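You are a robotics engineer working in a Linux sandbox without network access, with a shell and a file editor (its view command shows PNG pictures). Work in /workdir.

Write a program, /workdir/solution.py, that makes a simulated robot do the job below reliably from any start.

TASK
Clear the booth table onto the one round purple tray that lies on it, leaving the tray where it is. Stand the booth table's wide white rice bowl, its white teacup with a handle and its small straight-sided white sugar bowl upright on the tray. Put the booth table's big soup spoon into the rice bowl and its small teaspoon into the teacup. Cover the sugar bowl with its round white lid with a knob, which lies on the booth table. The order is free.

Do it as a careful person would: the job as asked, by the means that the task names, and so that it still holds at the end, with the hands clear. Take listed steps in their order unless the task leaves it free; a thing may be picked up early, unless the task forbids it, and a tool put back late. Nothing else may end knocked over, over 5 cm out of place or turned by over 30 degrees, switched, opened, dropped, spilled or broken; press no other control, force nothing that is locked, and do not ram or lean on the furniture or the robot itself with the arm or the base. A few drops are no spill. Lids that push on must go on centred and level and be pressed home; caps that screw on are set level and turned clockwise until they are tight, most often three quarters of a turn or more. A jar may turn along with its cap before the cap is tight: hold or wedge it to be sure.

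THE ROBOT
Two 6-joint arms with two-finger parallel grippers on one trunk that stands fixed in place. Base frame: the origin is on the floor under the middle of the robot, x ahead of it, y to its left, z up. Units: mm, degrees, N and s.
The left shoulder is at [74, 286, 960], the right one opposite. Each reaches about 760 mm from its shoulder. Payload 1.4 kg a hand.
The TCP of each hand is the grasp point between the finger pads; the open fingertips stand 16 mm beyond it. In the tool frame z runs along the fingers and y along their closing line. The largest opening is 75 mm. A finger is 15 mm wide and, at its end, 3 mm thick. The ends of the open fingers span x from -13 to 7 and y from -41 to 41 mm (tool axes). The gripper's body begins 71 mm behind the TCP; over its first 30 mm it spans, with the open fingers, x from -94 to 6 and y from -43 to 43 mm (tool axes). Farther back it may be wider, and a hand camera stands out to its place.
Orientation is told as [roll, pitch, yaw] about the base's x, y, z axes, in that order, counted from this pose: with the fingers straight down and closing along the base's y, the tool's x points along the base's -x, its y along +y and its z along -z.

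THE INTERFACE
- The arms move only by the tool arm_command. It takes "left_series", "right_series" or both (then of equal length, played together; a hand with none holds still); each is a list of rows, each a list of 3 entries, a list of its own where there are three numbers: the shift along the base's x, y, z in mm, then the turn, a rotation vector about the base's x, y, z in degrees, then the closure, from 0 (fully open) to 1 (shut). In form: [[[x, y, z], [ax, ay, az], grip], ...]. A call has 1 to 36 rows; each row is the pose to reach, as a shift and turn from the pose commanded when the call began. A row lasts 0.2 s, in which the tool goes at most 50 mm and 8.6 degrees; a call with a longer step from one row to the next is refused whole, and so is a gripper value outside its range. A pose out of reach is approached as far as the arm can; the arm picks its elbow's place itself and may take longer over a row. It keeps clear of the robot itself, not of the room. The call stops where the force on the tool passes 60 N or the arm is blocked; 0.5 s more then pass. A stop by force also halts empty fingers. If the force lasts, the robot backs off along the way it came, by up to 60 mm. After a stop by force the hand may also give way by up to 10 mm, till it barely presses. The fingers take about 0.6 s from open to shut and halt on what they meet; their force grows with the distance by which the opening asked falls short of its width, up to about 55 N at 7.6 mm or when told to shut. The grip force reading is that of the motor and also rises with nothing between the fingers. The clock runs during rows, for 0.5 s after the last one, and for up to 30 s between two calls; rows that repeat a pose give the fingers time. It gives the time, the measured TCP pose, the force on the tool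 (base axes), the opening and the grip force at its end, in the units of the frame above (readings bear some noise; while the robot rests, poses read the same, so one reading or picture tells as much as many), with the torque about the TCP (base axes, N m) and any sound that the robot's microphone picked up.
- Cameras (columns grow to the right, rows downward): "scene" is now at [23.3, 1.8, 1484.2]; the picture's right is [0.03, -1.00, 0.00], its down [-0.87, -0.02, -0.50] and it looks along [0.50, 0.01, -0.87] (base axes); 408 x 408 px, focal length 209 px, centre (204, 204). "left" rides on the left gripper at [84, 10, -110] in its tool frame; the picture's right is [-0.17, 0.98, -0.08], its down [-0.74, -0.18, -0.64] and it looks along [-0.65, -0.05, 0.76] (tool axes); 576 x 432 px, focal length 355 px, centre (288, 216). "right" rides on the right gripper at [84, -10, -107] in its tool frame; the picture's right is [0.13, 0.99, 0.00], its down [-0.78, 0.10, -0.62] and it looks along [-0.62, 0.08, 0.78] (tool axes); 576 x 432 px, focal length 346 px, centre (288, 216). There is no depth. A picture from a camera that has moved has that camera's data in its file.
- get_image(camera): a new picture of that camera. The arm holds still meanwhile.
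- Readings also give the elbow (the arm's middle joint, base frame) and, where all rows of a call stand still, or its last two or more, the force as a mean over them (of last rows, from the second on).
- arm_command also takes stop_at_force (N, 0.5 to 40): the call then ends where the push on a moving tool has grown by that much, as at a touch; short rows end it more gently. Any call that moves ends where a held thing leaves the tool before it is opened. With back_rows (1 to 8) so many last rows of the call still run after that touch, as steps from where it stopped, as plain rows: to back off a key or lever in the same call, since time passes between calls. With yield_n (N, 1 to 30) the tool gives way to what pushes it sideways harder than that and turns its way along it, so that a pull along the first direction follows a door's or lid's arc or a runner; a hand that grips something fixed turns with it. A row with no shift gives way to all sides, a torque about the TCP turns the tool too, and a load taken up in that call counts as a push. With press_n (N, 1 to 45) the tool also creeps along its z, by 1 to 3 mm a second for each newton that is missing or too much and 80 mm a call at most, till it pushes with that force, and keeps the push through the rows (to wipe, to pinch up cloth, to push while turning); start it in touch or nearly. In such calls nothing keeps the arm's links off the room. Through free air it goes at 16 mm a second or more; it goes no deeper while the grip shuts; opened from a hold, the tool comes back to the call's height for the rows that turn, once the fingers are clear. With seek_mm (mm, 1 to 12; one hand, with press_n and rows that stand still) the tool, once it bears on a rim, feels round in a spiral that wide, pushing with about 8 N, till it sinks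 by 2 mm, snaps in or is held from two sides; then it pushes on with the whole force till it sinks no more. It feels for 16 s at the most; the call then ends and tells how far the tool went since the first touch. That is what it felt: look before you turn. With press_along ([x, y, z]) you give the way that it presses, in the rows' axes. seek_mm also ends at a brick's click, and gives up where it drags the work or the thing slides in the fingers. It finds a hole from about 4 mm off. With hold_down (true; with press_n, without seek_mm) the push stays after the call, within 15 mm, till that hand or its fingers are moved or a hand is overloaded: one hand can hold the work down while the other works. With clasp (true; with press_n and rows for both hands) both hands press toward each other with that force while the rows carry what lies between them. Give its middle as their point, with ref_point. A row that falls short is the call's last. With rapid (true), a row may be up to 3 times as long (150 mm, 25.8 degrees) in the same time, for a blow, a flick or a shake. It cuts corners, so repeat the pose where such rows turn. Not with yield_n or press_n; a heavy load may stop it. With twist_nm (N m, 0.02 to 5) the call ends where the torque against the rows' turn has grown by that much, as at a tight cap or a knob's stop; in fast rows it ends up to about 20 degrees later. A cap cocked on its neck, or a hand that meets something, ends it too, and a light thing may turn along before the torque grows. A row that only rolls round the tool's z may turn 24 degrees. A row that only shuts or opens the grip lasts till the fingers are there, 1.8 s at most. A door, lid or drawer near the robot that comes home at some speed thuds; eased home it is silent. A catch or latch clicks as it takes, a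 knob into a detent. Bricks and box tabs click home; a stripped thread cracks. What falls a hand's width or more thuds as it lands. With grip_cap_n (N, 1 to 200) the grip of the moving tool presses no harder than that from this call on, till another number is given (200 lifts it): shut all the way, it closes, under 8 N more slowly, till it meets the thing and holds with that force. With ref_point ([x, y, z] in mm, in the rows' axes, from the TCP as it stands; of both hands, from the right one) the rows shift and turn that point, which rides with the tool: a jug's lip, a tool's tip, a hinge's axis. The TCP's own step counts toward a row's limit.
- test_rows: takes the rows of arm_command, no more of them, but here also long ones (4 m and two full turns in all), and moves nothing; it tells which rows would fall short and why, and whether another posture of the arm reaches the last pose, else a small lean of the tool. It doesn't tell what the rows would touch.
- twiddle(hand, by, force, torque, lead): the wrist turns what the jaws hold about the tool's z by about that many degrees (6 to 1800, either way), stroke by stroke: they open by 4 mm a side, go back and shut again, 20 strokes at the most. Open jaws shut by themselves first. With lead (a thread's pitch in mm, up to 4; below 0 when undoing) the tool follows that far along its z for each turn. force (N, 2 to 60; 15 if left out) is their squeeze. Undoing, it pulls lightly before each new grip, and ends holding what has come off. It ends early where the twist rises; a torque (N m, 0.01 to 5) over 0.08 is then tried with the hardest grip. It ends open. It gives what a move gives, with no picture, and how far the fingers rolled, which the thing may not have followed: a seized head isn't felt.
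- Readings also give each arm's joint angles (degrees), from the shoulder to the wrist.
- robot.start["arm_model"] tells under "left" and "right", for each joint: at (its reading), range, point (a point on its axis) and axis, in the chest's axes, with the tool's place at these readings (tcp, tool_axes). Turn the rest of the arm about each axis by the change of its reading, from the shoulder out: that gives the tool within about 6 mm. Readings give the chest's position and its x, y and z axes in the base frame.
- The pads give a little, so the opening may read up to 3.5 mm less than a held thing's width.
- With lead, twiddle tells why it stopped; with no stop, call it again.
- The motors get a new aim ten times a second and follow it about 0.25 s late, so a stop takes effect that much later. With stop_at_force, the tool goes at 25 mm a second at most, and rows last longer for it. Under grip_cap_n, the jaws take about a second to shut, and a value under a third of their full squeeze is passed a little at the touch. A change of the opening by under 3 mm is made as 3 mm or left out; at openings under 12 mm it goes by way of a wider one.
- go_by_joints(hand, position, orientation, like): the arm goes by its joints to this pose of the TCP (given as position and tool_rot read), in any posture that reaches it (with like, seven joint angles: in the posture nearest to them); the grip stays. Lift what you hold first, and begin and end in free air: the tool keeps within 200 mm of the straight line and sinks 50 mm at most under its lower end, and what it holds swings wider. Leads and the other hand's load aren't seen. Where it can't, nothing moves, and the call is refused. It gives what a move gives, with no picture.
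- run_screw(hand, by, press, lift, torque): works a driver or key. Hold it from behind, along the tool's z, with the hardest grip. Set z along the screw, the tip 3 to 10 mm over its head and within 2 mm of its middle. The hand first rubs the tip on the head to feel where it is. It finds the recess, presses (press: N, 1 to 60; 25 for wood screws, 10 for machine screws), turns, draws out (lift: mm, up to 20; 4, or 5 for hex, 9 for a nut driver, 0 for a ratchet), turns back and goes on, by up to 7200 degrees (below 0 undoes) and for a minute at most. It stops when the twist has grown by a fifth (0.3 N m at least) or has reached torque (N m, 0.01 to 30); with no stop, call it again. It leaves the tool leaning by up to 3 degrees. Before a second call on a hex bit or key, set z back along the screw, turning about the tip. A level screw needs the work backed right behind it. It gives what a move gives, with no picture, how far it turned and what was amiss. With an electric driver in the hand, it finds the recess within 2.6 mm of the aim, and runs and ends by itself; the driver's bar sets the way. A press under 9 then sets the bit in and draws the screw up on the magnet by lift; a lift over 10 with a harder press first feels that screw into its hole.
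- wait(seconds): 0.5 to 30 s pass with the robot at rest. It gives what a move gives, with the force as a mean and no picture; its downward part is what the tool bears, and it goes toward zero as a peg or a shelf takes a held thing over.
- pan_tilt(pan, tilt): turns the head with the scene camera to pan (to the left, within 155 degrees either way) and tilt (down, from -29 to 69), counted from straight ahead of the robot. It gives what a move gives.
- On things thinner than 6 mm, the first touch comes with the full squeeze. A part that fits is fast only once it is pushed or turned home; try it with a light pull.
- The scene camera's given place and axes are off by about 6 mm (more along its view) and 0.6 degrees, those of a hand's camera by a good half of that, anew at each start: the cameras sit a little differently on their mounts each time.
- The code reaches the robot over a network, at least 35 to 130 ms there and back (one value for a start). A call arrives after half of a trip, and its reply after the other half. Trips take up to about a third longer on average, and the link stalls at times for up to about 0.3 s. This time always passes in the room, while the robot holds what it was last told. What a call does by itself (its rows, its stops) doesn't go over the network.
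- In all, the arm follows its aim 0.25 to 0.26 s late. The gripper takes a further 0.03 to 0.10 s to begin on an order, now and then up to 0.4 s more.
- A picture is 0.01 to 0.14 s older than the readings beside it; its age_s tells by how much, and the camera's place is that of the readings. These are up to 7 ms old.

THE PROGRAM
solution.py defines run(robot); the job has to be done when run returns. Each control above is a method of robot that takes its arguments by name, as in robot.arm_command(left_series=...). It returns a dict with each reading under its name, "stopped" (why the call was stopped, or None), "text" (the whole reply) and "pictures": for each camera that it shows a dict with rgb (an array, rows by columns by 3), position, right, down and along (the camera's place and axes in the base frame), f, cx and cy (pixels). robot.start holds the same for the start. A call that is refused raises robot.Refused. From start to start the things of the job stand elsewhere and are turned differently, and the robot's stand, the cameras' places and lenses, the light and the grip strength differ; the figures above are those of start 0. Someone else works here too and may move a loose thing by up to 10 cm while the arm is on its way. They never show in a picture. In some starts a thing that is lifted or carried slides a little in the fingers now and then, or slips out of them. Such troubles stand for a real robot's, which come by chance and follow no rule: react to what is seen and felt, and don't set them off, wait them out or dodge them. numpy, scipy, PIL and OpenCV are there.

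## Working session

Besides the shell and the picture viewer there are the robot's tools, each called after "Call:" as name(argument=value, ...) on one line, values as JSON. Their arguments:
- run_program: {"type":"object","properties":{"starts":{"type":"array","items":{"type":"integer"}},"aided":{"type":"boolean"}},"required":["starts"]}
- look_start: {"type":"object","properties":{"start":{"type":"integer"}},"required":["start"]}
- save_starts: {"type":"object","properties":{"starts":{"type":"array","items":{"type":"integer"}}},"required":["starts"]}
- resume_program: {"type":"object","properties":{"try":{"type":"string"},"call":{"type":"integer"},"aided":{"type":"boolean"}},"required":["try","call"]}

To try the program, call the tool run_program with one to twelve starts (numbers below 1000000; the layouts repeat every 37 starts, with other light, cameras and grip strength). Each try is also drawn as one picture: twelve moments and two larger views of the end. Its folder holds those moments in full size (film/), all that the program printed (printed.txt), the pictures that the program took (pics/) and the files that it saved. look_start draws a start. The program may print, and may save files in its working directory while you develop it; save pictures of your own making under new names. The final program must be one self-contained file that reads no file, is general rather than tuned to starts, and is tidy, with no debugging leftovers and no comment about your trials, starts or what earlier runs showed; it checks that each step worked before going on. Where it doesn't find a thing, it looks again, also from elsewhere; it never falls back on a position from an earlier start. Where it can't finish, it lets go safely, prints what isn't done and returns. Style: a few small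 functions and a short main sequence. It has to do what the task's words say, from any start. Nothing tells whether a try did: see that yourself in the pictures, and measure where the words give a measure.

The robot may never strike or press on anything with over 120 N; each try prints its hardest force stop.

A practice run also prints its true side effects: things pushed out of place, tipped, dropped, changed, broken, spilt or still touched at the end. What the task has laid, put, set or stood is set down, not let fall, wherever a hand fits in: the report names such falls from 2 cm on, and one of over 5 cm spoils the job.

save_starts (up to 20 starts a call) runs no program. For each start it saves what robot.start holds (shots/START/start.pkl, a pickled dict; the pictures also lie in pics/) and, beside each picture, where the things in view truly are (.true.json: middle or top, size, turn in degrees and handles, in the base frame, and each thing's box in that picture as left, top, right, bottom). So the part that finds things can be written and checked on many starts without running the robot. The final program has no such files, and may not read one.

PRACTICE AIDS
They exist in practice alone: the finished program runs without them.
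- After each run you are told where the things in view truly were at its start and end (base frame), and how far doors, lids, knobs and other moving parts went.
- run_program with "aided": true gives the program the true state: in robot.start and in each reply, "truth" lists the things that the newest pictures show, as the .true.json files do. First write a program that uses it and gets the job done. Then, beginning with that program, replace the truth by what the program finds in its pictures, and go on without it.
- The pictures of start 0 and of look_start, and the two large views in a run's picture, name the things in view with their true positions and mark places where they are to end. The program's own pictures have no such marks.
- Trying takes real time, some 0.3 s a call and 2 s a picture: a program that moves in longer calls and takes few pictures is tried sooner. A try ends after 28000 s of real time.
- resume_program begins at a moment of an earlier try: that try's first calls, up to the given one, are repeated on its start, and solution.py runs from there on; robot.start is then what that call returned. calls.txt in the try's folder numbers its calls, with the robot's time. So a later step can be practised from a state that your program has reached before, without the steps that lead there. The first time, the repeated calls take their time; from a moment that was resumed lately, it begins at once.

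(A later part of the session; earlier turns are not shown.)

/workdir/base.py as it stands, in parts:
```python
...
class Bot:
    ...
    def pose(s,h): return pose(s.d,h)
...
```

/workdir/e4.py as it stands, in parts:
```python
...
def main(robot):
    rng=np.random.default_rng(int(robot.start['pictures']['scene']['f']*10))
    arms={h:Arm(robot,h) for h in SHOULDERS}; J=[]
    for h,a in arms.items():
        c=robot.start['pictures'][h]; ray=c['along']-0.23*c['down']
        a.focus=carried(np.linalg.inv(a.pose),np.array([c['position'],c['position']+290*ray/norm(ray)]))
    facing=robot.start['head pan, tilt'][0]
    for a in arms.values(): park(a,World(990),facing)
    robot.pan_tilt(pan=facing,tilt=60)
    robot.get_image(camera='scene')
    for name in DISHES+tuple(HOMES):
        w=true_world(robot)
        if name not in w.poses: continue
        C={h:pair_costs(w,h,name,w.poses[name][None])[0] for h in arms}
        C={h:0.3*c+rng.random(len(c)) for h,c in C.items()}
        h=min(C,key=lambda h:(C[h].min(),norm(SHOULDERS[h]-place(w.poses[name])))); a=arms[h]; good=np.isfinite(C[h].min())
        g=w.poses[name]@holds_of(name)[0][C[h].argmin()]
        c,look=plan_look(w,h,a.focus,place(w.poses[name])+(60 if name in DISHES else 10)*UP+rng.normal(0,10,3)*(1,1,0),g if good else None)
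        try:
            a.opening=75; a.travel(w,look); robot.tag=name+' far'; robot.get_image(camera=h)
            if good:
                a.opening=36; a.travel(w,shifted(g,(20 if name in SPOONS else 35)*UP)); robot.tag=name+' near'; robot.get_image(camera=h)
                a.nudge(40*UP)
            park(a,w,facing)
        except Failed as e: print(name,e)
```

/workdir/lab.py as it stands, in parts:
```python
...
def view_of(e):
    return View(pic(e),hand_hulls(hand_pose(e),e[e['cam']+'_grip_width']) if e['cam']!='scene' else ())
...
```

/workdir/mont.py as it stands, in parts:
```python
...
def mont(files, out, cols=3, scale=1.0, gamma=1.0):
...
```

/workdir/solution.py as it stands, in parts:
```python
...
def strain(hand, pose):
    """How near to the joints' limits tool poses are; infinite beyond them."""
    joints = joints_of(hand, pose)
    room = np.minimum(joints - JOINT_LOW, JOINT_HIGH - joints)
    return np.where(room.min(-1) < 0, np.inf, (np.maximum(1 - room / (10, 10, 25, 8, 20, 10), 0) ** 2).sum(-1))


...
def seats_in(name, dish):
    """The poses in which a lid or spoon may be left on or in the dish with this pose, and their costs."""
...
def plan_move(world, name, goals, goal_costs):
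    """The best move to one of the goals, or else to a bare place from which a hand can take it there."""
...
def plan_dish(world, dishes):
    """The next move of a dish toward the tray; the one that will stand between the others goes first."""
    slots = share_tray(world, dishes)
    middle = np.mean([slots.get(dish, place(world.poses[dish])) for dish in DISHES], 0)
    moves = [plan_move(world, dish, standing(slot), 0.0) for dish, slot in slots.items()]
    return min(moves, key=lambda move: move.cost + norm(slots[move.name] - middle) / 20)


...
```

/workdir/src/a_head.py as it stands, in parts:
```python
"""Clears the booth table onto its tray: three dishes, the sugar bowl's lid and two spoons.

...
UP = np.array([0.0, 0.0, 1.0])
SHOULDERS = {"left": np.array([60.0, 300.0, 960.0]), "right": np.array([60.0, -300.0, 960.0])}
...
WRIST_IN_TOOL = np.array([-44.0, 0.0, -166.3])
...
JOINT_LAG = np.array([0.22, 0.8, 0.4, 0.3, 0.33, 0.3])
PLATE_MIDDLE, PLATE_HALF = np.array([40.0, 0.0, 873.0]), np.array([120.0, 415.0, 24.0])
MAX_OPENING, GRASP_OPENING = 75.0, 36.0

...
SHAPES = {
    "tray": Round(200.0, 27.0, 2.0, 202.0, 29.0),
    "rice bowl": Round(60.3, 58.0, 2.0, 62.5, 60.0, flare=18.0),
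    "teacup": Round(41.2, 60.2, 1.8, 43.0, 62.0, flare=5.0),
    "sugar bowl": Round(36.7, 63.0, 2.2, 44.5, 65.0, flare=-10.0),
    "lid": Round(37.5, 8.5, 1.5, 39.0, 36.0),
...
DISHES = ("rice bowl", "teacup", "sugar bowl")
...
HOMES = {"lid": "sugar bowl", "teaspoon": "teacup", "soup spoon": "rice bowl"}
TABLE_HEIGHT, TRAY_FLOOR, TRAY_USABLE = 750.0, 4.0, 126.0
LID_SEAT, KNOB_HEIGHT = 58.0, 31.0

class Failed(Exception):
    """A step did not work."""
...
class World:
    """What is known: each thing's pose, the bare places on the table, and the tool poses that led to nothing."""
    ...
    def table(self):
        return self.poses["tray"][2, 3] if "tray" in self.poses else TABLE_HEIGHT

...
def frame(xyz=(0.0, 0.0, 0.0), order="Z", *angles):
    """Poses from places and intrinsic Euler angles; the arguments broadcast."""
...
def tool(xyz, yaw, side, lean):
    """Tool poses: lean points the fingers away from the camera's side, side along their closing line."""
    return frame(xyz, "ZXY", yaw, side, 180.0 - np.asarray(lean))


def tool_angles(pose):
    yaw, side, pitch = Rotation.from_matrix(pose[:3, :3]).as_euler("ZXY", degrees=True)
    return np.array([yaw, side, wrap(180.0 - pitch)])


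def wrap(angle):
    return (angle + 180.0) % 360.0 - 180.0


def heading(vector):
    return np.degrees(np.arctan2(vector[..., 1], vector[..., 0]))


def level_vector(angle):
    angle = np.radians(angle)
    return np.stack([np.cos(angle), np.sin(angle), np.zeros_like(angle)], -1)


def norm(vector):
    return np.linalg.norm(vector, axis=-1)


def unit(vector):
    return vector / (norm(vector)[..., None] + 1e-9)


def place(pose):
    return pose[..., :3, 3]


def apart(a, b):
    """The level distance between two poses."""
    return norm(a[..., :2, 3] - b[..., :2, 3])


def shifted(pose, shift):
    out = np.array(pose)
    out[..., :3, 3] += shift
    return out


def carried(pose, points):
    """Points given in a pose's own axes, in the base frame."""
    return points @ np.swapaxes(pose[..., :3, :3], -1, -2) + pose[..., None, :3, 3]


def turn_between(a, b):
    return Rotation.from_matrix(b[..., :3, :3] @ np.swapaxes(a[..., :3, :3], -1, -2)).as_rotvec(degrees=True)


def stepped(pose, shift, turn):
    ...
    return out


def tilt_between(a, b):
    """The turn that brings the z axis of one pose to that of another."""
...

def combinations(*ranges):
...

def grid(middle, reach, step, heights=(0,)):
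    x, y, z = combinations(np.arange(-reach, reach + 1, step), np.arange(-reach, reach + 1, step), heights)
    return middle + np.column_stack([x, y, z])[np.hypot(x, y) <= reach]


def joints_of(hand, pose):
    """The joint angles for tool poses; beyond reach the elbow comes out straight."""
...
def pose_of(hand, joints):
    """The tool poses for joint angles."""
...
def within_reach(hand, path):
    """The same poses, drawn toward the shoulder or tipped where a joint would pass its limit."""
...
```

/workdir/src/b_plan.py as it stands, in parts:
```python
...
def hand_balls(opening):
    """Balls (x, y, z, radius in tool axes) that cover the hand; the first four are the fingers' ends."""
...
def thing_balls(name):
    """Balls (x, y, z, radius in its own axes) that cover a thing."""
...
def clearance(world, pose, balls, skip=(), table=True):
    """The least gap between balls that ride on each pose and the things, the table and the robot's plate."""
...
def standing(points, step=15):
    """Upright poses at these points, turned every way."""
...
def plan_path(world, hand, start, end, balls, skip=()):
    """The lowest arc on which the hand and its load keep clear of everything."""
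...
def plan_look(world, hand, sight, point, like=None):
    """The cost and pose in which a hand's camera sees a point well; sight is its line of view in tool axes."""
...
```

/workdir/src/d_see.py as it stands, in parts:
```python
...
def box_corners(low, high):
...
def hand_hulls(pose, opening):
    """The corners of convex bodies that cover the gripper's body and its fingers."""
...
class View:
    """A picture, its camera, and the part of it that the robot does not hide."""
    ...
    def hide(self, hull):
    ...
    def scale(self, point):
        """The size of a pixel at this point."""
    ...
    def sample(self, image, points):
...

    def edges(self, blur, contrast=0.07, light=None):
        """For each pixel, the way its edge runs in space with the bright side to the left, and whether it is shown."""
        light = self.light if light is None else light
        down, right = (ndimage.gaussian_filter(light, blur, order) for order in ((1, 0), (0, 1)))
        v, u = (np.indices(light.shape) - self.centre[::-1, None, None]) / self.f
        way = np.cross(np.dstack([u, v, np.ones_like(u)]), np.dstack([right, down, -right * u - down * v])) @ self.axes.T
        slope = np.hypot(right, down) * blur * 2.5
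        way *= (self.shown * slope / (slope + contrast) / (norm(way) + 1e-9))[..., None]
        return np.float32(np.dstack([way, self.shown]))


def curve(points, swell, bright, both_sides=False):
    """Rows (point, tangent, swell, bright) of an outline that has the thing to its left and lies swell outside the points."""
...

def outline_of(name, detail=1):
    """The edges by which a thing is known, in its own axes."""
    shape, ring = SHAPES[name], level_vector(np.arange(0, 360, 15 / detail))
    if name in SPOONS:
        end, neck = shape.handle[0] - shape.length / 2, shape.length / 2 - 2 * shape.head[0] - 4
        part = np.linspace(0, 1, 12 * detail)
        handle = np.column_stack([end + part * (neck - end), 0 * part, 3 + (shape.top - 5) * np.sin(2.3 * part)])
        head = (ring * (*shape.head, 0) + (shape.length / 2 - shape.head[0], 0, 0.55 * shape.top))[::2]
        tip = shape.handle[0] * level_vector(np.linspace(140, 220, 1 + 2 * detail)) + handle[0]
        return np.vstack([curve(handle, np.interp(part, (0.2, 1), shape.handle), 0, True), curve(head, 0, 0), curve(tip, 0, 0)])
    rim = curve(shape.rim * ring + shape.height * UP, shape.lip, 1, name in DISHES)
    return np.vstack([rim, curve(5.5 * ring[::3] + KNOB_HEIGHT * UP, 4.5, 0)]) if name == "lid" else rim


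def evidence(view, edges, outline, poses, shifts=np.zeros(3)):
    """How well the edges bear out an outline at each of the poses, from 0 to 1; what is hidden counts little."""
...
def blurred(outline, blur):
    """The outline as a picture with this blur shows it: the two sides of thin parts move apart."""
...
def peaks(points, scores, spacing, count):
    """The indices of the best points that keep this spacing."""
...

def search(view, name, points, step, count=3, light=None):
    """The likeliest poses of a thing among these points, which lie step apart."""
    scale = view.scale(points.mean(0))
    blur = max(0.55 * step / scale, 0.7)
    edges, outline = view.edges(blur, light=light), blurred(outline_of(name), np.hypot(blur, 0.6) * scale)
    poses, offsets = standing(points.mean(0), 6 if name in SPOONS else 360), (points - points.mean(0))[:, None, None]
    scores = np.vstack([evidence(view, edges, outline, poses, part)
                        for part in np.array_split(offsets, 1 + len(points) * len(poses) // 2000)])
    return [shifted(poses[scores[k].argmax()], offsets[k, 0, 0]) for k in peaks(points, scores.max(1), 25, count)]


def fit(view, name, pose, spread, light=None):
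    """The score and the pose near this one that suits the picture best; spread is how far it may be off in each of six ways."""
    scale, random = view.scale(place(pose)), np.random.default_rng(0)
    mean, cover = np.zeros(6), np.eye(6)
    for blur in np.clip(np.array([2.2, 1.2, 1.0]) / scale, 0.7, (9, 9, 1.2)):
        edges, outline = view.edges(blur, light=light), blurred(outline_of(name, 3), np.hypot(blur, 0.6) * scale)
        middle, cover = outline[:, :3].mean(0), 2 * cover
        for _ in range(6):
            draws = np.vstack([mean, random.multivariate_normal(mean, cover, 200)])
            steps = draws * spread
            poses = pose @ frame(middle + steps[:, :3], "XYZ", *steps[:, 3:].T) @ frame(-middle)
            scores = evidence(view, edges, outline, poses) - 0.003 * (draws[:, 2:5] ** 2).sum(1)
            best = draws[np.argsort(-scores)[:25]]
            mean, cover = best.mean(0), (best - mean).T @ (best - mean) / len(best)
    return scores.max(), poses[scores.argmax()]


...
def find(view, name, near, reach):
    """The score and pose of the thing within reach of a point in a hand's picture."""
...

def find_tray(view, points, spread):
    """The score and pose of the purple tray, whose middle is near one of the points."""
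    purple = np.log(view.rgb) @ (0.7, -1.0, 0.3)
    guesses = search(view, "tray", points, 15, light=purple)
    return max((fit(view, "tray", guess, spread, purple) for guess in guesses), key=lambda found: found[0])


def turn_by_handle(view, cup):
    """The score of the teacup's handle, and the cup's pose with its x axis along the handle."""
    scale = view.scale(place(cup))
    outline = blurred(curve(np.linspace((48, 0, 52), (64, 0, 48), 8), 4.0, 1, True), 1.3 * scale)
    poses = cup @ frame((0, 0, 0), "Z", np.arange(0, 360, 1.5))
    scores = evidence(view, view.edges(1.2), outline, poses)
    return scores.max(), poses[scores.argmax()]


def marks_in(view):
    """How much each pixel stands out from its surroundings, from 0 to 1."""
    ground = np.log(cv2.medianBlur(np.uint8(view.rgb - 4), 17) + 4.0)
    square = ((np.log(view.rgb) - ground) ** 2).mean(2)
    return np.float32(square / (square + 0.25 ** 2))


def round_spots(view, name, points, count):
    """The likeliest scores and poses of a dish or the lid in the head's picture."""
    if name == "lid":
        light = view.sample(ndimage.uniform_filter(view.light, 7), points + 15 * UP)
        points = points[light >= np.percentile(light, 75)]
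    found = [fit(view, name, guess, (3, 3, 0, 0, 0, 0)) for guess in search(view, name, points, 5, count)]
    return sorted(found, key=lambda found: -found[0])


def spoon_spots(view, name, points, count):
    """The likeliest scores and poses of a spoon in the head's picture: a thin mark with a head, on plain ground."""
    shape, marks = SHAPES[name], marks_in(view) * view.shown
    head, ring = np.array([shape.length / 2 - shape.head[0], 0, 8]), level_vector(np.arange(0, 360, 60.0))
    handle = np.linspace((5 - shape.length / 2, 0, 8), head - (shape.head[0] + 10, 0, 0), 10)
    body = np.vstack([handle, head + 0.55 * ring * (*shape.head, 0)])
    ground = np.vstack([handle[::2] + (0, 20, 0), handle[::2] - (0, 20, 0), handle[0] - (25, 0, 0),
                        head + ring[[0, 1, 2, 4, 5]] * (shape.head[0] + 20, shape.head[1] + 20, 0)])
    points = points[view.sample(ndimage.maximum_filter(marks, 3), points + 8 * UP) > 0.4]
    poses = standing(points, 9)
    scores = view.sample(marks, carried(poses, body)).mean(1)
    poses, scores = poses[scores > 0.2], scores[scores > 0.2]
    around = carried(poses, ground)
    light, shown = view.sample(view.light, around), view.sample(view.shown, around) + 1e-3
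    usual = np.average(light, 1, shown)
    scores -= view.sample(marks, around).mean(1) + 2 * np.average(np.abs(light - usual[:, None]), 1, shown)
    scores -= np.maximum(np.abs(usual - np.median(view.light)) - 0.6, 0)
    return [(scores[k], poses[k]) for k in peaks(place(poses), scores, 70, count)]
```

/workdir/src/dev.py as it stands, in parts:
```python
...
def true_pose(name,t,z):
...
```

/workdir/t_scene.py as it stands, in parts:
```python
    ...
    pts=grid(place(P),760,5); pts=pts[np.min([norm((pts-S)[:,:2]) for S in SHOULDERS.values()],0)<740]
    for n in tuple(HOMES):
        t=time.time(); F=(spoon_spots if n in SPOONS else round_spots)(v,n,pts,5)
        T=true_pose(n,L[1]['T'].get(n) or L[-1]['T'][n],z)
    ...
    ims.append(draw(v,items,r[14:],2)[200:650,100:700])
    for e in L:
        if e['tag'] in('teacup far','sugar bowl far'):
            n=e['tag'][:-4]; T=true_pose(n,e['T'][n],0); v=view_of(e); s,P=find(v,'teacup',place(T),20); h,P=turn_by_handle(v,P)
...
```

```bash
cd /workdir && cat > src/c_arm.py <<'E'


# ---------------------------------------------------------------- moving

class Arm:
    """One arm, with the pose that it is told to take (aim) and the one that it reads (pose)."""

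    def __init__(self, robot, hand):
        self.robot, self.hand, self.opening = robot, hand, MAX_OPENING
        self.read(robot.start)
        self.aim = self.bound_for = self.pose
        camera = robot.start["pictures"][hand]
        beside_fingers = unit(np.array(camera["along"]) - 0.23 * np.array(camera["down"]))
        self.sight = carried(np.linalg.inv(self.pose), camera["position"] + np.outer((0, 290), beside_fingers))

    def read(self, reply):
        self.pose = frame(reply[self.hand + "_position"], "xyz", *reply[self.hand + "_tool_rot"]) @ tool((0, 0, 0), 0, 0, 0)
        self.width, self.elbow = reply[self.hand + "_grip_width"], np.array(reply[self.hand + "_elbow"])

    def holds(self):
        return self.opening == 0 and self.width > 0.8

    def view(self):
        return View(self.robot.get_image(camera=self.hand)["pictures"][self.hand], hand_hulls(self.pose, self.width))

    def hulls(self):
        """The corners of convex bodies that cover the arm."""
        joints = [SHOULDERS[self.hand], self.elbow, carried(self.pose, 1.4 * WRIST_IN_TOOL[None])[0], place(self.pose)]
        boxes = [box_corners(joint - 40, joint + 40) for joint in joints]
        return [np.vstack(pair) for pair in zip(boxes, boxes[1:])]

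    def send(self, poses):
        """One call with a row for each pose; a stop ends the step."""
        rows = [[(place(pose) - place(self.aim)).tolist(), turn_between(self.aim, pose).tolist(),
                 1 - self.opening / MAX_OPENING] for pose in poses]
        reply = self.robot.arm_command(**{self.hand + "_series": rows})
        self.read(reply)
        self.aim = poses[-1]
        if reply["stopped"] or "out of reach" in reply["text"] or norm(place(self.aim) - place(self.pose)) > 45:
            self.aim = self.pose
            raise Failed("the %s arm stopped: %s" % (self.hand, reply["stopped"] or "it fell short"))

    def follow(self, path, pace):
        """Moves the aim along the poses, gently at both ends."""
        path = np.concatenate([self.aim[None], path])
        shifts, turns = np.diff(place(path), axis=0), turn_between(path[:-1], path[1:])
        length = np.r_[0, np.cumsum(np.maximum(norm(shifts) / 46, norm(turns) / 8.2) / pace + 1e-9)]
        count = int(np.ceil(length[-1])) + 2
        speed = np.minimum(np.minimum(np.arange(count), np.arange(count)[::-1]) + 1, 3)
        marks = np.interp(np.cumsum(speed) / speed.sum() * length[-1], length, np.arange(len(path)))
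        legs = np.minimum(marks.astype(int), len(shifts) - 1)
        poses = [stepped(path[k], part * shifts[k], part * turns[k]) for k, part in zip(legs, marks - legs)]
        for first in range(0, count, 36):
            self.send(poses[first:first + 36])

    def ease(self, target, pace=0.2):
        """Goes straight to a pose close by, with each joint's aim ahead by as much as friction holds it back."""
        now, aim, goal = joints_of(self.hand, np.array([self.pose, self.aim, *within_reach(self.hand, target[None])]))
        moves = np.minimum(np.abs(goal - now) / 0.15, 1)
        lead = moves * np.sign(goal - now) * JOINT_LAG + (1 - moves) * np.clip(aim - now, -JOINT_LAG, JOINT_LAG)
        self.follow(shifted(pose_of(self.hand, goal + lead), SAG * UP)[None], pace)

    def travel(self, world, target, load=(), skip=(), pace=1.0):
        self.bound_for = target
        balls = np.vstack([hand_balls(max(self.width, self.opening)), *load])
        self.follow(plan_path(world, self.hand, self.aim, target, balls, skip), pace)

    def grip(self, opening):
        self.opening = min(opening, MAX_OPENING)
        self.send([self.aim] * 3)

    def touch_down(self, target, beyond, step=4.0):
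        """Sinks to the target and at most so far beyond it; tells whether the hand came to bear on something."""
        least = np.inf
        for height in np.arange(3 * step, -beyond - 1, -step):
            self.ease(shifted(target, height * UP))
            behind = self.pose[2, 3] - target[2, 3] - height
            least = min(least, behind, 2.0)
            if behind > least + 5.0:
                return True
        return False
E
sed -i 's/^MAX_OPENING, GRASP_OPENING = 75.0, 36.0/MAX_OPENING, GRASP_OPENING, SAG = 75.0, 36.0, 1.5/' src/a_head.py
python3 - <<'E'
s=open('src/d_see.py').read()
a=s.index("def grid("); b=s.index("def find_tray")
s=s[:a]+'''def find_round(view, name, near, reach):
    """The score and pose of a dish or the lid within reach of a point in a hand's picture."""
    guesses = search(view, name, grid(near, reach, 3, (-9, 0, 9, 18)), 3)
    return max((fit(view, name, guess, (4, 4, 6, 3, 3, 0)) for guess in guesses), key=lambda found: found[0])


def find_spoon(view, name, near, reach):
    """The score and pose of a lying spoon within reach of a point in a hand's picture."""
    guesses = search(view, name, grid(near, reach, 3), 3, 3 + int(reach / 25))
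    scores, poses = map(np.array, zip(*(fit(view, name, guess, (5, 2, 6, 0, 2, 3)) for guess in guesses)))
    scores = 0.6 * scores + 0.4 * spoon_marks(view, marks_in(view, near), name, poses)
    return scores.max(), poses[scores.argmax()]


'''+s[b:]
a=s.index("def marks_in"); b=s.index("def round_spots")
s=s[:a]+'''def marks_in(view, near):
    """How much each pixel stands out from its surroundings, from 0 to 1."""
    ground = np.log(cv2.medianBlur(np.uint8(view.rgb - 4), 2 * int(20 / view.scale(near) + 4) + 1) + 4.0)
    square = ((np.log(view.rgb) - ground) ** 2).mean(2)
    return np.float32(square / (square + 0.25 ** 2)) * view.shown


def spoon_marks(view, marks, name, poses):
    """How much the picture shows a thin mark with a head on plain ground at each of the poses."""
    shape, ring, margin = SHAPES[name], level_vector(np.arange(0, 360, 60.0)), 8 + 2.5 * view.scale(place(poses).mean(0))
    head = np.array([shape.length / 2 - shape.head[0], 0, 0.6 * shape.top])
    handle = handle_line(name, 10)
    body = carried(poses, np.vstack([handle, head + 0.6 * ring * (*shape.head, 0)]))
    ground = carried(poses, np.vstack([handle[:8:2] + (0, margin, 0), handle[:8:2] - (0, margin, 0), handle[0] - (margin + 5, 0, 0),
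                                       head + np.delete(ring, 3, 0) * (shape.head[0] + margin, shape.head[1] + margin, 0)]))
    light, shown = view.sample(view.light, ground), view.sample(view.shown, ground) + 1e-3
    usual = np.average(light, 1, shown)
    uneven = np.average(view.sample(marks, ground) + 2 * np.abs(light - usual[:, None]), 1, shown)
    return view.sample(marks, body).mean(1) / (0.7 * view.sample(view.shown, body).mean(1) + 0.3) - uneven


'''+s[b:]
s=s[:s.index("def spoon_spots")]+'''def spoon_spots(view, world, name, points, count):
    """The likeliest scores and poses of a spoon in the head's picture."""
    marks = marks_in(view, points.mean(0))
    poses = standing(points[view.sample(ndimage.maximum_filter(marks, 3), points + 8 * UP) > 0.4], 9)
    poses = poses[clearance(world, poses, thing_balls(name)[::2], (name,), table=False) > -4]
    scores = spoon_marks(view, marks, name, poses) if len(poses) else np.empty(0)
    return [(scores[k], poses[k]) for k in peaks(place(poses), scores, 90, count)]
'''
s=s.replace('''        end, neck = shape.handle[0] - shape.length / 2, shape.length / 2 - 2 * shape.head[0] - 4
        part = np.linspace(0, 1, 12 * detail)
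        handle = np.column_stack([end + part * (neck - end), 0 * part, 3 + (shape.top - 5) * np.sin(2.3 * part)])
''','''        handle = handle_line(name, 12 * detail)
        width = np.interp(np.linspace(0, 1, len(handle)), (0.2, 1), shape.handle)
''').replace("curve(handle, np.interp(part, (0.2, 1), shape.handle), 0, True)","curve(handle, width, 0, True)")
s=s.replace('''def outline_of(''','''def handle_line(name, count):
    """Points along a spoon's arched handle, from its end to its neck."""
    shape, part = SHAPES[name], np.linspace(0, 1, count)
    end, neck = shape.handle[0] - shape.length / 2, shape.length / 2 - 2 * shape.head[0] - 4
    return np.column_stack([end + part * (neck - end), 0 * part, 3 + (shape.top - 5) * np.sin(2.3 * part)])


def outline_of(''')
open('src/d_see.py','w').write(s)
s=open('t_scene.py').read()
s=s.replace("    for n in tuple(HOMES):\n","    W=World({n:shifted(true_pose(n,t,z),off) for n,t in e['T'].items() if n not in SPOONS})\n    for n in ('soup spoon','teaspoon'):\n").replace("F=(spoon_spots if n in SPOONS else round_spots)(v,n,pts,5)","F=spoon_spots(v,W,n,pts,5); W.poses[n]=F[0][1]").replace("<55","<80")
s=s[:s.index("    for e in L:\n")]+'''    o=[]
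    for e in L[1:]:
        n,k=e['tag'].rsplit(' ',1); T=true_pose(n,e['T'][n],0); v=view_of(e)
        if n in SPOONS or k=='far' and n!='rice bowl':
            for m in SPOONS if n in SPOONS and k=='far' else [n] if n in SPOONS else ['teaspoon']:
                s,P=find_spoon(v,m,place(T),100 if k=='far' else 30); o.append('%s-%s:%s%.2f'%(n[:4],k[0],('ok ' if apart(P,T)<25 else 'BAD ') if m==n else '',s))
    print('     ',*o)
mont(ims,'v/a.png',3,1)
'''
open('t_scene.py','w').write(s)
E
python3 t_scene.py
```

```text
1 tray 0.66 [ -0.2 -10.5 -17.6] 0.4s
   soup spoon [0.64] 0.37 0.26 0.25 0.23 [8. 4. 0.] yaw 5 1.3s
   teaspoon   [0.45] 0.30 0.28 0.25 0.20 [2. 4. 0.] yaw 4 1.1s
      teac-f:0.20 suga-f:0.26 lid-f:0.16 teas-f:ok 0.09 teas-f:-0.10 soup-f:0.47 soup-f:ok 0.60 soup-n:ok 0.24
2 tray 0.71 [ -2.2   2.1 -22.8] 0.3s
   soup spoon [0.70] 0.33 0.33 0.32 0.28 [6. 6. 0.] yaw -1 1.4s
   teaspoon   [0.49] 0.40 0.30 0.24 0.22 [ 9. -4.  0.] yaw 0 1.2s
      teac-f:0.12 suga-f:0.19 lid-f:0.13 teas-f:ok 0.35 teas-f:0.14 teas-n:ok 0.24 soup-f:0.35 soup-f:ok 0.62 soup-n:ok 0.47
3 tray 0.67 [  1.8  -2.7 -20.3] 0.3s
   soup spoon [0.65] 0.53 0.26 0.22 0.21 [19. 13.  0.] yaw 4 1.1s
   teaspoon   [0.55] 0.29 0.24 0.23 0.20 [13. 13.  0.] yaw 1 1.0s
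      teac-f:0.24 suga-f:0.33 lid-f:0.17 teas-f:ok 0.51 teas-f:0.32 soup-f:0.45 soup-f:ok 0.57 soup-n:ok 0.15
4 tray 0.66 [ -6.   -0.9 -25.1] 0.3s
   soup spoon [0.58] 0.42 0.26 0.24 0.23 [ 6. 20.  0.] yaw 4 1.3s
   teaspoon   [0.44] 0.31 0.27 0.26 0.20 [-2.  9.  0.] yaw 2 1.2s
      teac-f:0.22 suga-f:0.16 lid-f:0.07 teas-f:ok 0.34 teas-f:0.17 teas-n:ok 0.35 soup-f:0.38 soup-f:ok 0.54 soup-n:ok 0.40
6 tray 0.70 [ 9.4  8.6 -5. ] 0.4s
   soup spoon [0.61] 0.37 0.24 0.22 0.22 [-1.  1.  0.] yaw 4 1.3s
   teaspoon   [0.47] 0.30 0.28 0.26 0.25 [ 3. -1.  0.] yaw 2 1.1s
      teac-f:0.10 suga-f:0.20 lid-f:0.31 teas-f:ok 0.34 teas-f:0.12 soup-f:0.26 soup-f:ok 0.63 soup-n:ok 0.39
7 tray 0.63 [15.  16.1 -8.4] 0.3s
   soup spoon [0.49] 0.43 0.29 0.28 0.23 [9. 2. 0.] yaw -2 1.1s
   teaspoon   [0.46] 0.31 0.24 0.23 0.20 [ 4. -3.  0.] yaw 6 1.0s
      teac-f:0.25 suga-f:0.26 lid-f:0.13 teas-f:ok 0.28 teas-f:0.08 soup-f:0.44 soup-f:ok 0.55 soup-n:ok 0.38
9 tray 0.65 [-6.2  8.2  4.7] 0.3s
   soup spoon [0.54] 0.43 0.37 0.32 0.21 [13. -4.  0.] yaw -2 1.1s
   teaspoon   [0.61] 0.47 0.23 0.19 0.19 [0. 2. 0.] yaw -4 0.9s
      teac-f:0.20 suga-f:0.24 lid-f:0.16 teas-f:ok 0.53 teas-f:0.38 teas-n:ok 0.24 soup-f:0.43 soup-f:ok 0.66 soup-n:BAD 0.44
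10 tray 0.65 [18.1  6.9 -9.5] 0.3s
   soup spoon [0.55] 0.31 0.27 0.25 0.21 [-6.  7.  0.] yaw -1 1.6s
   teaspoon   [0.43] 0.29 0.26 0.25 0.22 [-13.  -1.   0.] yaw -3 1.6s
      teac-f:0.22 suga-f:0.21 lid-f:0.35 teas-f:ok 0.26 teas-f:-0.05 soup-f:0.45 soup-f:ok 0.53 soup-n:ok 0.54
13 tray 0.68 [  3.1 -14.  -20. ] 0.3s
   soup spoon [0.72] 0.30 0.28 0.28 0.26 [4. 7. 0.] yaw 3 1.1s
   teaspoon   [0.46] 0.38 0.38 0.27 0.25 [-8.  9.  0.] yaw 0 1.0s
      teac-f:0.25 suga-f:0.39 lid-f:0.14 teas-f:ok 0.48 teas-f:0.19 soup-f:0.42 soup-f:ok 0.58 soup-n:ok 0.49
15 tray 0.67 [ 14.1 -11.8 -24.7] 0.3s
   soup spoon [0.58] 0.43 0.25 0.22 0.20 [-4.  6.  0.] yaw 3 0.8s
   teaspoon   [0.55] 0.23 0.21 0.20 0.19 [0. 7. 0.] yaw 2 0.7s
      teac-f:0.13 suga-f:0.26 lid-f:0.23 teas-f:ok 0.51 teas-f:0.27 teas-n:ok 0.43 soup-f:0.56 soup-f:ok 0.61 soup-n:ok 0.56
20 tray 0.63 [  3.9 -16.1  -3.5] 0.4s
   soup spoon [0.53] 0.37 0.17 0.14 0.13 [ 5. -5.  0.] yaw 2 0.5s
   teaspoon   [0.50] 0.20 0.18 0.18 0.15 [-1.  5.  0.] yaw 2 0.5s
      teac-f:0.06 suga-f:0.15 lid-f:0.01 teas-f:ok 0.57 teas-f:0.53 teas-n:ok 0.37 soup-f:0.41 soup-f:ok 0.67 soup-n:ok 0.35
26 tray 0.66 [ 5.1  2.4 -6.1] 0.4s
   soup spoon [0.56] 0.34 0.21 0.18 0.17 [ 5. -1.  0.] yaw -3 0.8s
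   teaspoon   [0.41] 0.25 0.25 0.23 0.21 [1. 5. 0.] yaw 6 0.7s
      teac-f:0.16 suga-f:0.20 lid-f:0.23 soup-f:0.36 soup-f:ok 0.46
```

```bash
cd /workdir && python3 - <<'E'
s=open('src/d_see.py').read()
a=s.index("def find_round("); b=s.index("def find_tray")
s=s[:a]+'''def find(view, name, near, reach, turn=180):
    """The score and pose of a thing in a hand's picture, within this reach and turn of a pose."""
    if name in SPOONS:
        poses, heights, spread = near @ frame((0, 0, 0), "Z", np.arange(-turn, turn, 5)), (0,), (5, 2, 6, 0, 2, 3)
    else:
        poses, heights, spread = near[None], (-14, -5, 4, 13, 22), (4, 4, 6, 3, 3, 0)
    step = 6 if name == "tray" else 3
    guesses = search(view, name, poses, grid(0, reach, step, heights), step, 3)
    return best_of(fit(view, name, guess, spread) for guess in guesses)


def best_of(found):
    return max(found, key=lambda pair: pair[0])


'''+s[b:]
a=s.index("def find_tray("); b=s.index("def turn_by_handle")
s=s[:a]+'''def find_tray(view):
    """The score and pose of the purple tray within the robot's reach, in the head's picture."""
    guesses = search(view, "tray", frame([(300, 0, TABLE_HEIGHT)]), grid(0, 900, 15, (-40, 0, 40)), 15, 3)
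    return best_of(fit(view, "tray", guess, (8, 8, 30, 0, 0, 0)) for guess in guesses)


'''+s[b:]
a=s.index("def search("); b=s.index("def fit(")
s=s[:a]+'''def search(view, name, poses, shifts, step, count):
    """The likeliest poses of a thing among these poses under these shifts, which lie step apart."""
    scale = view.scale(place(poses[0]) + shifts.mean(0))
    blur = max(0.55 * step / scale, 0.7)
    edges, outline = view.edges(blur, name == "tray"), blurred(outline_of(name), np.hypot(blur, 0.6) * scale)
    parts = np.array_split(shifts[:, None, None], 1 + len(shifts) * len(poses) // 2000)
    scores = np.vstack([evidence(view, edges, outline, poses, part) for part in parts])
    return [shifted(poses[scores[k].argmax()], shifts[k]) for k in peaks(shifts, scores.max(1), 25, count)]


'''+s[b:]
s=s.replace("def fit(view, name, pose, spread, light=None):","def fit(view, name, pose, spread):").replace("view.edges(blur, light=light)",'view.edges(blur, name == "tray")')
s=s.replace("def edges(self, blur, contrast=0.07, light=None):","def edges(self, blur, purple=False, contrast=0.07):").replace("light = self.light if light is None else light","light = np.log(self.rgb) @ (0.7, -1.0, 0.3) if purple else self.light")
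s=s.replace('''    found = [fit(view, name, guess, (3, 3, 0, 0, 0, 0)) for guess in search(view, name, points, 5, count)]
    return sorted(found, key=lambda found: -found[0])
''','''    guesses = search(view, name, frame([points.mean(0)]), points - points.mean(0), 5, count)
    return sorted((fit(view, name, guess, (3, 3, 0, 0, 0, 0)) for guess in guesses), key=lambda pair: -pair[0])
''')
s=s.replace("def round_spots(view, name, points, count):","def round_spots(view, world, name, points, count):").replace('''    if name == "lid":
        light''','''    points = points[clearance(world, frame(points), np.array([(0, 0, 20, 20)]), (name,), table=False) > 0]
    if name == "lid":
        light''')
open('src/d_see.py','w').write(s)
E
cat > src/e_job.py <<'E'


# ---------------------------------------------------------------- looking about

class Booth:
    """The robot, its arms and what it knows of the table."""

    def __init__(self, robot):
        self.robot, self.world, self.done = robot, World(), set()
        self.facing = robot.start["head pan, tilt"][0]
        self.arms = {hand: Arm(robot, hand) for hand in SHOULDERS}
        self.arm = self.arms["right"]
        self.overview = None

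    def park(self, arm):
        """Lifts an arm out of the way of the head's view and of the other arm."""
        side = np.sign(SHOULDERS[arm.hand][1])
        toward = max(side * self.facing, 0)
        way = np.clip(self.facing + side * (70 + toward), -135, 135)
        rest = tool(SHOULDERS[arm.hand] + (370 + 2 * toward) * level_vector(way) + 120 * UP, way, 0, 30)
        if apart(arm.aim, rest) > 30:
            arm.travel(self.world, rest)

    def use(self, hand):
        for arm in self.arms.values():
            if arm.hand != hand:
                self.park(arm)
        self.arm = self.arms[hand]
        return self.arm


def work_area(world, step):
    """Points at the table's height round the tray that a hand can reach."""
    points = grid(place(world.poses["tray"]), 760, step)
    return points[np.min([norm((points - shoulder)[:, :2]) for shoulder in SHOULDERS.values()], 0) < 760]


def survey(booth):
    """Looks from the head for the tray and the open dishes."""
    for arm in booth.arms.values():
        booth.park(arm)
    for pan, tilt in ((0, 60), (0, 50), (40, 55), (-40, 55)):
        booth.robot.pan_tilt(pan=booth.facing + pan, tilt=tilt)
        picture = booth.robot.get_image(camera="scene")["pictures"]["scene"]
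        booth.overview = View(picture, [hull for arm in booth.arms.values() for hull in arm.hulls()])
        score, tray = find_tray(booth.overview)
        if score > 0.42:
            booth.world.shift(place(tray) - place(booth.world.poses.setdefault("tray", tray)))
            return spot_dishes(booth)
    raise Failed("the tray is not in sight")


def spot_dishes(booth):
    """Shares out the rims in the head's picture among the dishes that have no lid or spoon yet."""
    world = booth.world
    names = [home for name, home in HOMES.items() if name not in booth.done]
    before = {name: world.poses.pop(name, np.eye(4)) for name in names}
    spots = [round_spots(booth.overview, world, name, work_area(world, 5), 3) + [(0.42, None)] for name in names]

    def worth(choice):
        poses = [pose for _, pose in choice if pose is not None]
        return sum(score for score, _ in choice) - sum(apart(a, b) < 70 for a, b in itertools.combinations(poses, 2))

    for name, (score, pose) in zip(names, max(itertools.product(*spots), key=worth)):
        note("survey", name, score, pose)
        if pose is not None:
            world.poses[name] = frame(place(pose) + TRAY_FLOOR * UP * on_tray(world, pose), "Z", heading(before[name][:3, 0]))


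def on_tray(world, pose):
    return apart(pose, world.poses["tray"]) < SHAPES["tray"].rim


def look(booth, point, hands=tuple(SHOULDERS), like=None):
    """A picture of a point from the hand that sees it best, if possible turned like the given pose."""
    plans = {hand: plan_look(booth.world, hand, booth.arms[hand].sight, point, like) for hand in hands}
    hand = min(plans, key=lambda hand: plans[hand][0] + 0.2 * (hand != booth.arm.hand))
    if not np.isfinite(plans[hand][0]):
        raise Failed("no hand can look there")
    arm = booth.use(hand)
    arm.opening = MAX_OPENING
    arm.travel(booth.world, plans[hand][1])
    return arm.view()


def middle_of(name, pose):
    """The middle of a thing's rim or of a spoon."""
    return carried(pose, (8.0 if name in SPOONS else SHAPES[name].height) * UP[None])[0]


def observe(world, view, name, reach, turn=180):
    """Finds a resting thing in a hand's picture and brings the world in line; gives how far it was off."""
    known = world.poses[name]
    score, pose = find(view, name, known, reach, turn)
    note("observe", name, score, pose, view)
    if score < LEAST_SCORE.get(name, 0.42):
        raise Failed("the %s is not where it was" % name)
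    yaw = heading((pose if name in SPOONS else known)[:3, 0])
    shift = middle_of(name, pose) - middle_of(name, known)
    if name not in SPOONS:
        world.shift(shift if norm(shift[:2]) < 40 else shift * UP)
    world.poses[name] = frame(place(known) + shift, "Z", yaw)
    return max(norm(shift[:2]), abs(wrap(yaw - heading(known[:3, 0]))))


def inspect(booth, name, hands=tuple(SHOULDERS), like=None):
    """Looks at a resting thing from above; gives how far it was off, in mm or degrees."""
    world, known = booth.world, booth.world.poses[name]
    view = look(booth, middle_of(name, known), hands, like)
    off = observe(world, view, name, 60)
    if name == "teacup" and "teaspoon" not in booth.done:
        score, world.poses[name] = turn_by_handle(view, world.poses[name])
        note("handle", name, score, world.poses[name])
    return max(off, norm(turn_between(known, world.poses[name])))


def seek(booth, name):
    """Finds a thing: a hand looks at the likely spots in the head's picture, then all over the table."""
    world = booth.world
    spots = (spoon_spots if name in SPOONS else round_spots)(booth.overview, world, name, work_area(world, 5), 4)
    elsewhere = [frame(point) for point in work_area(world, 110) if norm(point - place(world.poses["tray"])) < 600]
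    for spot in [pose for _, pose in spots]:
        world.poses[name] = spot
        try:
            inspect(booth, name)
            return
        except Failed:
            del world.poses[name]
    raise Failed("the %s is nowhere to be seen" % name)


def bare_places(world):
    """The places beside the tray that lie between things on the table, and so on the table too."""
    ring = level_vector(np.arange(0, 360, 45.0))
    corners = np.vstack([place(pose) + ring * getattr(SHAPES[name], "radius", 15) for name, pose in world.poses.items()])
    points = work_area(world, 50)
    inside = spatial.Delaunay(np.vstack([corners, world.bare])[:, :2]).find_simplex(points[:, :2]) >= 0
    return points[inside & (norm(points - place(world.poses["tray"])) > 260)]


# ---------------------------------------------------------------- taking and leaving

def take(booth, move):
    """Lines the fingers up over a thing, grips it and lifts it."""
    world, arm, name = booth.world, booth.arm, move.name
    arm.opening, hover = GRASP_OPENING, (25 if name in SPOONS else 36) * UP
    arm.travel(world, shifted(world.poses[name] @ move.grasp, hover))
    if observe(world, arm.view(), name, 30, 25) > 22:
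        raise Failed("the %s has moved" % name)
    arm.ease(shifted(world.poses[name] @ move.grasp, 0.8 * hover))
    if observe(world, arm.view(), name, 15, 15) > 12:
        raise Failed("the %s has moved" % name)
    grasp = world.poses[name] @ move.grasp
    if name in SPOONS:
        if not arm.touch_down(grasp, 24):
            raise Failed("the fingers did not meet the table at the %s" % name)
        grasp[2, 3] = arm.pose[2, 3] + 1
    arm.ease(grasp)
    arm.grip(0)
    note("gripped %.1f" % arm.width, name, 0, arm.pose @ np.linalg.inv(move.hold))
    if not arm.holds():
        raise Failed("the fingers missed the %s" % name)
    world.poses[name] = grasp @ np.linalg.inv(move.hold)
    arm.ease(shifted(grasp, 22 * UP))


def hold_on(arm, name, hold, view=None):
    """The hold as it is now; a round thing is measured in the fingers."""
    if not arm.holds():
        raise Failed("the %s has left the fingers" % name)
    if name in SPOONS:
        return hold
    view, pivots = view or arm.view(), frame((0, 0, 0), "XY", *combinations(range(-15, 16, 5), range(-24, 25, 4)))
    guesses = search(view, name, arm.pose @ pivots @ np.linalg.inv(hold), grid(0, 6, 3, range(-9, 10, 3)), 3, 1)
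    score, pose = fit(view, name, guesses[0], (3, 3, 4, 4, 4, 0))
    note("held", name, score, pose, view)
    if score < 0.35:
        raise Failed("the %s hangs badly in the fingers" % name)
    return np.linalg.inv(pose) @ arm.pose


def leaving_pose(arm, hold, goal, near):
    """The tool pose, about as near is turned, that brings the held thing's foot to the goal and as level as can be."""
    hangs = near @ np.linalg.inv(hold)
    for part in (1.0, 0.6, 0.3, 0.0):
        pose = stepped(hangs, place(goal) - place(hangs), part * tilt_between(hangs, goal)) @ hold
        if np.isfinite(strain(arm.hand, shifted(pose, 15 * UP))):
            break
    return pose


def carry(booth, name, hold, target):
    balls = thing_balls(name)
    load = np.column_stack([carried(np.linalg.inv(hold), balls[:, :3]), balls[:, 3]])
    booth.arm.travel(booth.world, target, [load], (name,), 0.6)


def let_go(arm, away):
    arm.grip(arm.width + 16)
    arm.ease(shifted(arm.pose, away))


def set_down(booth, move, hold, goal):
    """Stands or lays the held thing on the tray or the table."""
    arm, target = booth.arm, goal @ move.hold
    carry(booth, move.name, hold, shifted(leaving_pose(arm, hold, goal, target), 35 * UP))
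    hold = hold_on(arm, move.name, hold)
    target = leaving_pose(arm, hold, goal, target)
    arm.ease(shifted(target, 22 * UP))
    if not arm.touch_down(target, 28):
        raise Failed("the %s met nothing to stand on" % move.name)
    booth.world.poses[move.name] = goal
    note("down", move.name, 0, arm.pose @ np.linalg.inv(hold))
    arm.ease(shifted(arm.pose, 0.5 * UP))
    let_go(arm, 40 * UP)


def put_in(booth, move, goal):
    """Lowers the held spoon into its dish and leaves it leaning on the rim."""
    arm, target = booth.arm, goal @ move.hold
    carry(booth, move.name, move.hold, shifted(target, 70 * UP))
    hold_on(arm, move.name, move.hold)
    arm.ease(shifted(target, 25 * UP))
    touched = arm.touch_down(target, 8)
    note("down %s" % touched, move.name, 0, arm.pose @ np.linalg.inv(move.hold), arm.view())
    booth.world.poses[move.name] = goal
    let_go(arm, -40 * arm.pose[:3, 2])


def put_on(booth, move, hold, goal):
    """Brings the held lid in line with the sugar bowl's rim, both in one picture, and sets it on."""
    world, arm = booth.world, booth.arm
    target = leaving_pose(arm, hold, goal, goal @ move.hold)
    carry(booth, "lid", hold, shifted(target, 36 * UP))
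    bowl = shifted(goal, -LID_SEAT * UP)
    for reach, height in ((30, 20), (9, 15), (6, 15), (6, 15)):
        view = arm.view()
        hold = hold_on(arm, "lid", hold, view)
        view.hide(carried(arm.pose @ np.linalg.inv(hold), lid_hull()))
        score, bowl = find(view, "sugar bowl", bowl, reach)
        note("under", "sugar bowl", score, bowl, view)
        if score < 0.35:
            raise Failed("the sugar bowl is not under the lid")
        goal = bowl @ frame(LID_SEAT * UP)
        target = leaving_pose(arm, hold, goal, target)
        over = shifted(target, height * bowl[:3, 2])
        if reach < 9 and apart(over, arm.pose) < 1.2:
            break
        arm.ease(over)
    arm.ease(shifted(target, 7 * bowl[:3, 2]), 0.1)
    arm.ease(target, 0.1)
    note("down", "lid", 0, arm.pose @ np.linalg.inv(hold), arm.view())
    world.poses["lid"], world.poses["sugar bowl"] = goal, bowl
    let_go(arm, 30 * UP)
    view = arm.view()
    note("seated", "lid", *find(view, "lid", goal, 12), view)


def lid_hull():
    ring = level_vector(np.arange(0, 360, 20.0))
    return np.vstack([34 * ring, 40 * ring + 6 * UP, 40 * ring + 11 * UP, 11 * ring + 36 * UP])


def sight_goal(booth, move):
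    """The goal as the moving hand sees it, by the tray or dish that the thing goes to."""
    world, base = booth.world, HOMES.get(move.name, "tray")
    offset = place(move.goal) - place(world.poses[base])
    point = middle_of(base, world.poses[base]) + (0.6 * offset if base == "tray" else 0)
    observe(world, look(booth, point, [move.hand], move.goal @ move.hold), base, 45)
    return shifted(move.goal, place(world.poses[base]) + offset - place(move.goal))


def carry_out(booth, move):
    world, name, arm = booth.world, move.name, booth.use(move.hand)
    stop = place(move.goal) - place(world.poses[name])
    goal = sight_goal(booth, move) if move.final else None
    if inspect(booth, name, [move.hand], world.poses[name] @ move.grasp) > 35:
        raise Failed("the %s has moved" % name)
    take(booth, move)
    hold = hold_on(arm, name, move.hold)
    if not move.final:
        set_down(booth, move, hold, shifted(move.goal, place(world.poses[name]) + stop - place(move.goal)))
    elif name in DISHES:
        set_down(booth, move, hold, goal)
    elif name in SPOONS:
        put_in(booth, move, goal)
    else:
        put_on(booth, move, hold, goal)


def run(robot):
    booth = Booth(robot)
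    world = booth.world
    for attempt in range(14):
        left = [name for name in DISHES + tuple(HOMES) if name not in booth.done]
        if not left:
            break
        try:
            if attempt == 0 or last in DISHES + ("failed",):
                survey(booth)
                for name in DISHES + ("lid", "soup spoon", "teaspoon"):
                    if name not in world.poses:
                        seek(booth, name)
                if attempt == 0:
                    inspect(booth, "teacup")
                world.bare = bare_places(world)
            dishes = [name for name in left if name in DISHES]
            move = plan_dish(world, dishes) if dishes else plan_move(world, left[0], *seats_in(left[0], world.poses[HOMES[left[0]]]))
            say("MOVE", move.name, move.hand, "%.1f" % move.cost, "" if move.final else "RELAY", tool_angles(world.poses[move.name] @ move.grasp), tool_angles(move.goal @ move.hold))
            if not np.isfinite(move.cost):
                raise Failed("out of reach")
            carry_out(booth, move)
            last = move.name
            if move.final:
                booth.done.add(move.name)
        except Failed as error:
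            say("FAILED", error)
            last = "failed"
            if booth.arm.holds():
                return
            world.failed.append(booth.arm.bound_for)
            let_go(booth.arm, 30 * UP)
            if left[0] not in DISHES:
                world.poses.pop(left[0], None)
    for arm in booth.arms.values():
        booth.park(arm)
E
cat > src/dev.py <<'E'


# ---------------------------------------------------------------- dev helpers
import pickle, os, time, traceback
np.set_printoptions(precision=1, suppress=True, linewidth=200)
NAMES={'used rice bowl':'rice bowl','used teacup':'teacup','sugar bowl':'sugar bowl','sugar bowl lid':'lid','used soup spoon':'soup spoon','teaspoon':'teaspoon','tray':'tray','serving tray':'tray'}
class Spy:
    def __init__(s,robot):
        s.r=robot; s.start=robot.start; s.Refused=robot.Refused; s.T={}; s.log=[]; s.last=robot.start; s.tag=''; s.n=0; s.trace=open('trace.txt','w'); s.note(robot.start); s.t0=time.time()
    def note(s,d):
        for t in d.get('truth',[]) or []:
            if t['name'] in NAMES: s.T[NAMES[t['name']]]=t
    def __getattr__(s,k):
        def f(**kw):
            d=getattr(s.r,k)(**kw); s.note(d); s.n+=1
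            if k=='get_image':
                c=kw['camera']; p=dict(d['pictures'][c]); p.pop('rgb')
                s.log.append({**{a:b for a,b in s.last.items() if a not in('pictures','text')},'pictures':{c:p},'cam':c,'tag':s.tag,'T':dict(s.T),'n':s.n,'found':[]})
                print(s.n,'image',c,s.tag,file=s.trace)
            elif 'left_position' in d:
                s.last=d
                for h in ('left','right'):
                    if h+'_series' in kw:
                        extra=[l for l in d['text'].split('\n') if not l.startswith(('left_','right_','time','chest','head','left joints','right joints'))]
                        print(s.n,d['time'],h[0],len(kw[h+'_series']),np.array(kw[h+'_series'][-1][0]),d[h+'_position'],d[h+'_tool_rot'],'F',d[h+'_wrist_force'],'w',d[h+'_grip_width'],d[h+'_grip_force'],extra or '',file=s.trace)
                        if extra: print('  !!',s.n,str(extra)[:200])
            s.trace.flush()
            return d
        return f
    def show(s,n):
        t=s.T.get(n); return t and (t.get('centre'),t['yaw'],t.get('tilt'),t.get('foot_top_z'))
    def save(s): pickle.dump(s.log,open('log.pkl','wb'))
def say(*a):
    print('#',SPY.n,*a,file=SPY.trace)
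    if a[0]!='MOVE': print(SPY.n,*a)
def note(what,name,score,pose,view=None):
    if pose is None: return print('#  ',what,name,'none',file=SPY.trace)
    print('#  ',SPY.n,what,name,'%.2f'%score,carried(pose,SHAPES[name].top/2*UP[None])[0],'yaw %.0f'%heading(pose[:3,0]),'tilt',tilt_between(np.eye(4),pose)[:2],SPY.show(name) or '',file=SPY.trace)
    if view is not None or what=='survey':
        SPY.log[-1]['found'].append((name,pose.copy(),score,what)); SPY.log[-1]['tag']+='%s %s %.2f '%(what,name,score)
def true_pose(name,t,z):
    c=np.array(t.get('centre',t.get('top'))); c[2]=t['foot_top_z'][0] if 'foot_top_z' in t else z
    if name=='teacup': c-=13*level_vector(t['yaw'])
    return frame(c,'Z',t['yaw'])
_run=globals().get('run')
def run(robot):
    global SPY
    SPY=Spy(robot)
    try: globals().get('main',_run)(SPY)
    finally: SPY.save(); print('real %.0fs'%(time.time()-SPY.t0))
E
cat > build.sh <<'E'
cat src/{a_head,b_plan,d_see,c_arm,e_job,dev}.py $1 > solution.py && python3 -c "import runpy; runpy.run_path('solution.py')"
E
sed -i 's/^LID_SEAT, KNOB_HEIGHT = 58.0, 31.0/LID_SEAT, KNOB_HEIGHT = 58.0, 31.0\nLEAST_SCORE = {"tray": 0.25, "lid": 0.5, "teaspoon": 0.38, "soup spoon": 0.38}/' src/a_head.py; bash build.sh
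```

```text
(no output)
```

Call:
run_program(starts=[0,1], aided=true)

```text
start 0: the program ran to its end; ended at 237 s after 115 calls; force stops 0; side effects: tray was pushed out of place; sugar lid is still touched; picture: runs/012_start0/film.png
truly, at the start (base frame, mm): used rice bowl middle [500.0, -204.0, 779.0], turned -30.0 degrees; tray top [746.0, -49.0, 753.0], turned 61.0 degrees; used teacup middle [350.0, -115.0, 780.0], turned 103.0 degrees; sugar bowl middle [444.0, 28.0, 782.0], turned 61.0 degrees; sugar bowl lid middle [596.0, -339.0, 768.0], turned 43.0 degrees; used soup spoon middle [543.0, 274.0, 759.0], turned -132.0 degrees; teaspoon middle [264.0, 190.0, 757.0], turned -174.0 degrees; ordering sticker middle [599.0, -369.0, 750.0], turned -42.0 degrees
truly, at the end (base frame, mm): used rice bowl middle [585.0, 16.0, 783.0], turned 14.0 degrees; tray top [696.0, -54.0, 753.0], turned 59.0 degrees; used teacup middle [623.0, -153.0, 784.0], turned 5.0 degrees; sugar bowl middle [422.0, -83.0, 782.0], turned 104.0 degrees; sugar bowl lid middle [420.0, -84.0, 857.0], turned 88.0 degrees; used soup spoon middle [543.0, 274.0, 759.0], turned -132.0 degrees; teaspoon middle [264.0, 190.0, 757.0], turned -174.0 degrees; serving tray middle [696.0, -54.0, 764.0], turned 59.0 degrees; ordering sticker middle [599.0, -369.0, 750.0], turned -42.0 degrees
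92 FAILED the lid has moved
115 FAILED the sugar bowl is not under the lid
real 340s

start 1: the program ran to its end; ended at 204 s after 106 calls; force stops 0; side effects: sugar lid is still touched; picture: runs/012_start1/film.png
truly, at the start (base frame, mm): used rice bowl middle [481.0, 14.0, 785.0], turned 119.0 degrees; tray top [726.0, -125.0, 759.0], turned 48.0 degrees; used teacup middle [370.0, -56.0, 786.0], turned 161.0 degrees; sugar bowl middle [474.0, -260.0, 787.0], turned -34.0 degrees; sugar bowl lid middle [583.0, -373.0, 773.0], turned 39.0 degrees; used soup spoon middle [438.0, 206.0, 764.0], turned -5.0 degrees; teaspoon middle [204.0, 51.0, 762.0], turned 5.0 degrees
truly, at the end (base frame, mm): used rice bowl middle [635.0, -36.0, 789.0], turned 167.0 degrees; tray top [726.0, -125.0, 759.0], turned 48.0 degrees; used teacup middle [701.0, -241.0, 790.0], turned 78.0 degrees; sugar bowl middle [596.0, -179.0, 791.0], turned -32.0 degrees; sugar bowl lid middle [596.0, -179.0, 847.0], turned 39.0 degrees; used soup spoon middle [438.0, 206.0, 764.0], turned -5.0 degrees; teaspoon middle [204.0, 51.0, 762.0], turned 5.0 degrees; serving tray middle [726.0, -125.0, 769.0], turned 48.0 degrees; ordering sticker middle [583.0, -403.0, 755.0], turned -46.0 degrees
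106 FAILED the sugar bowl is not under the lid
real 221s
```

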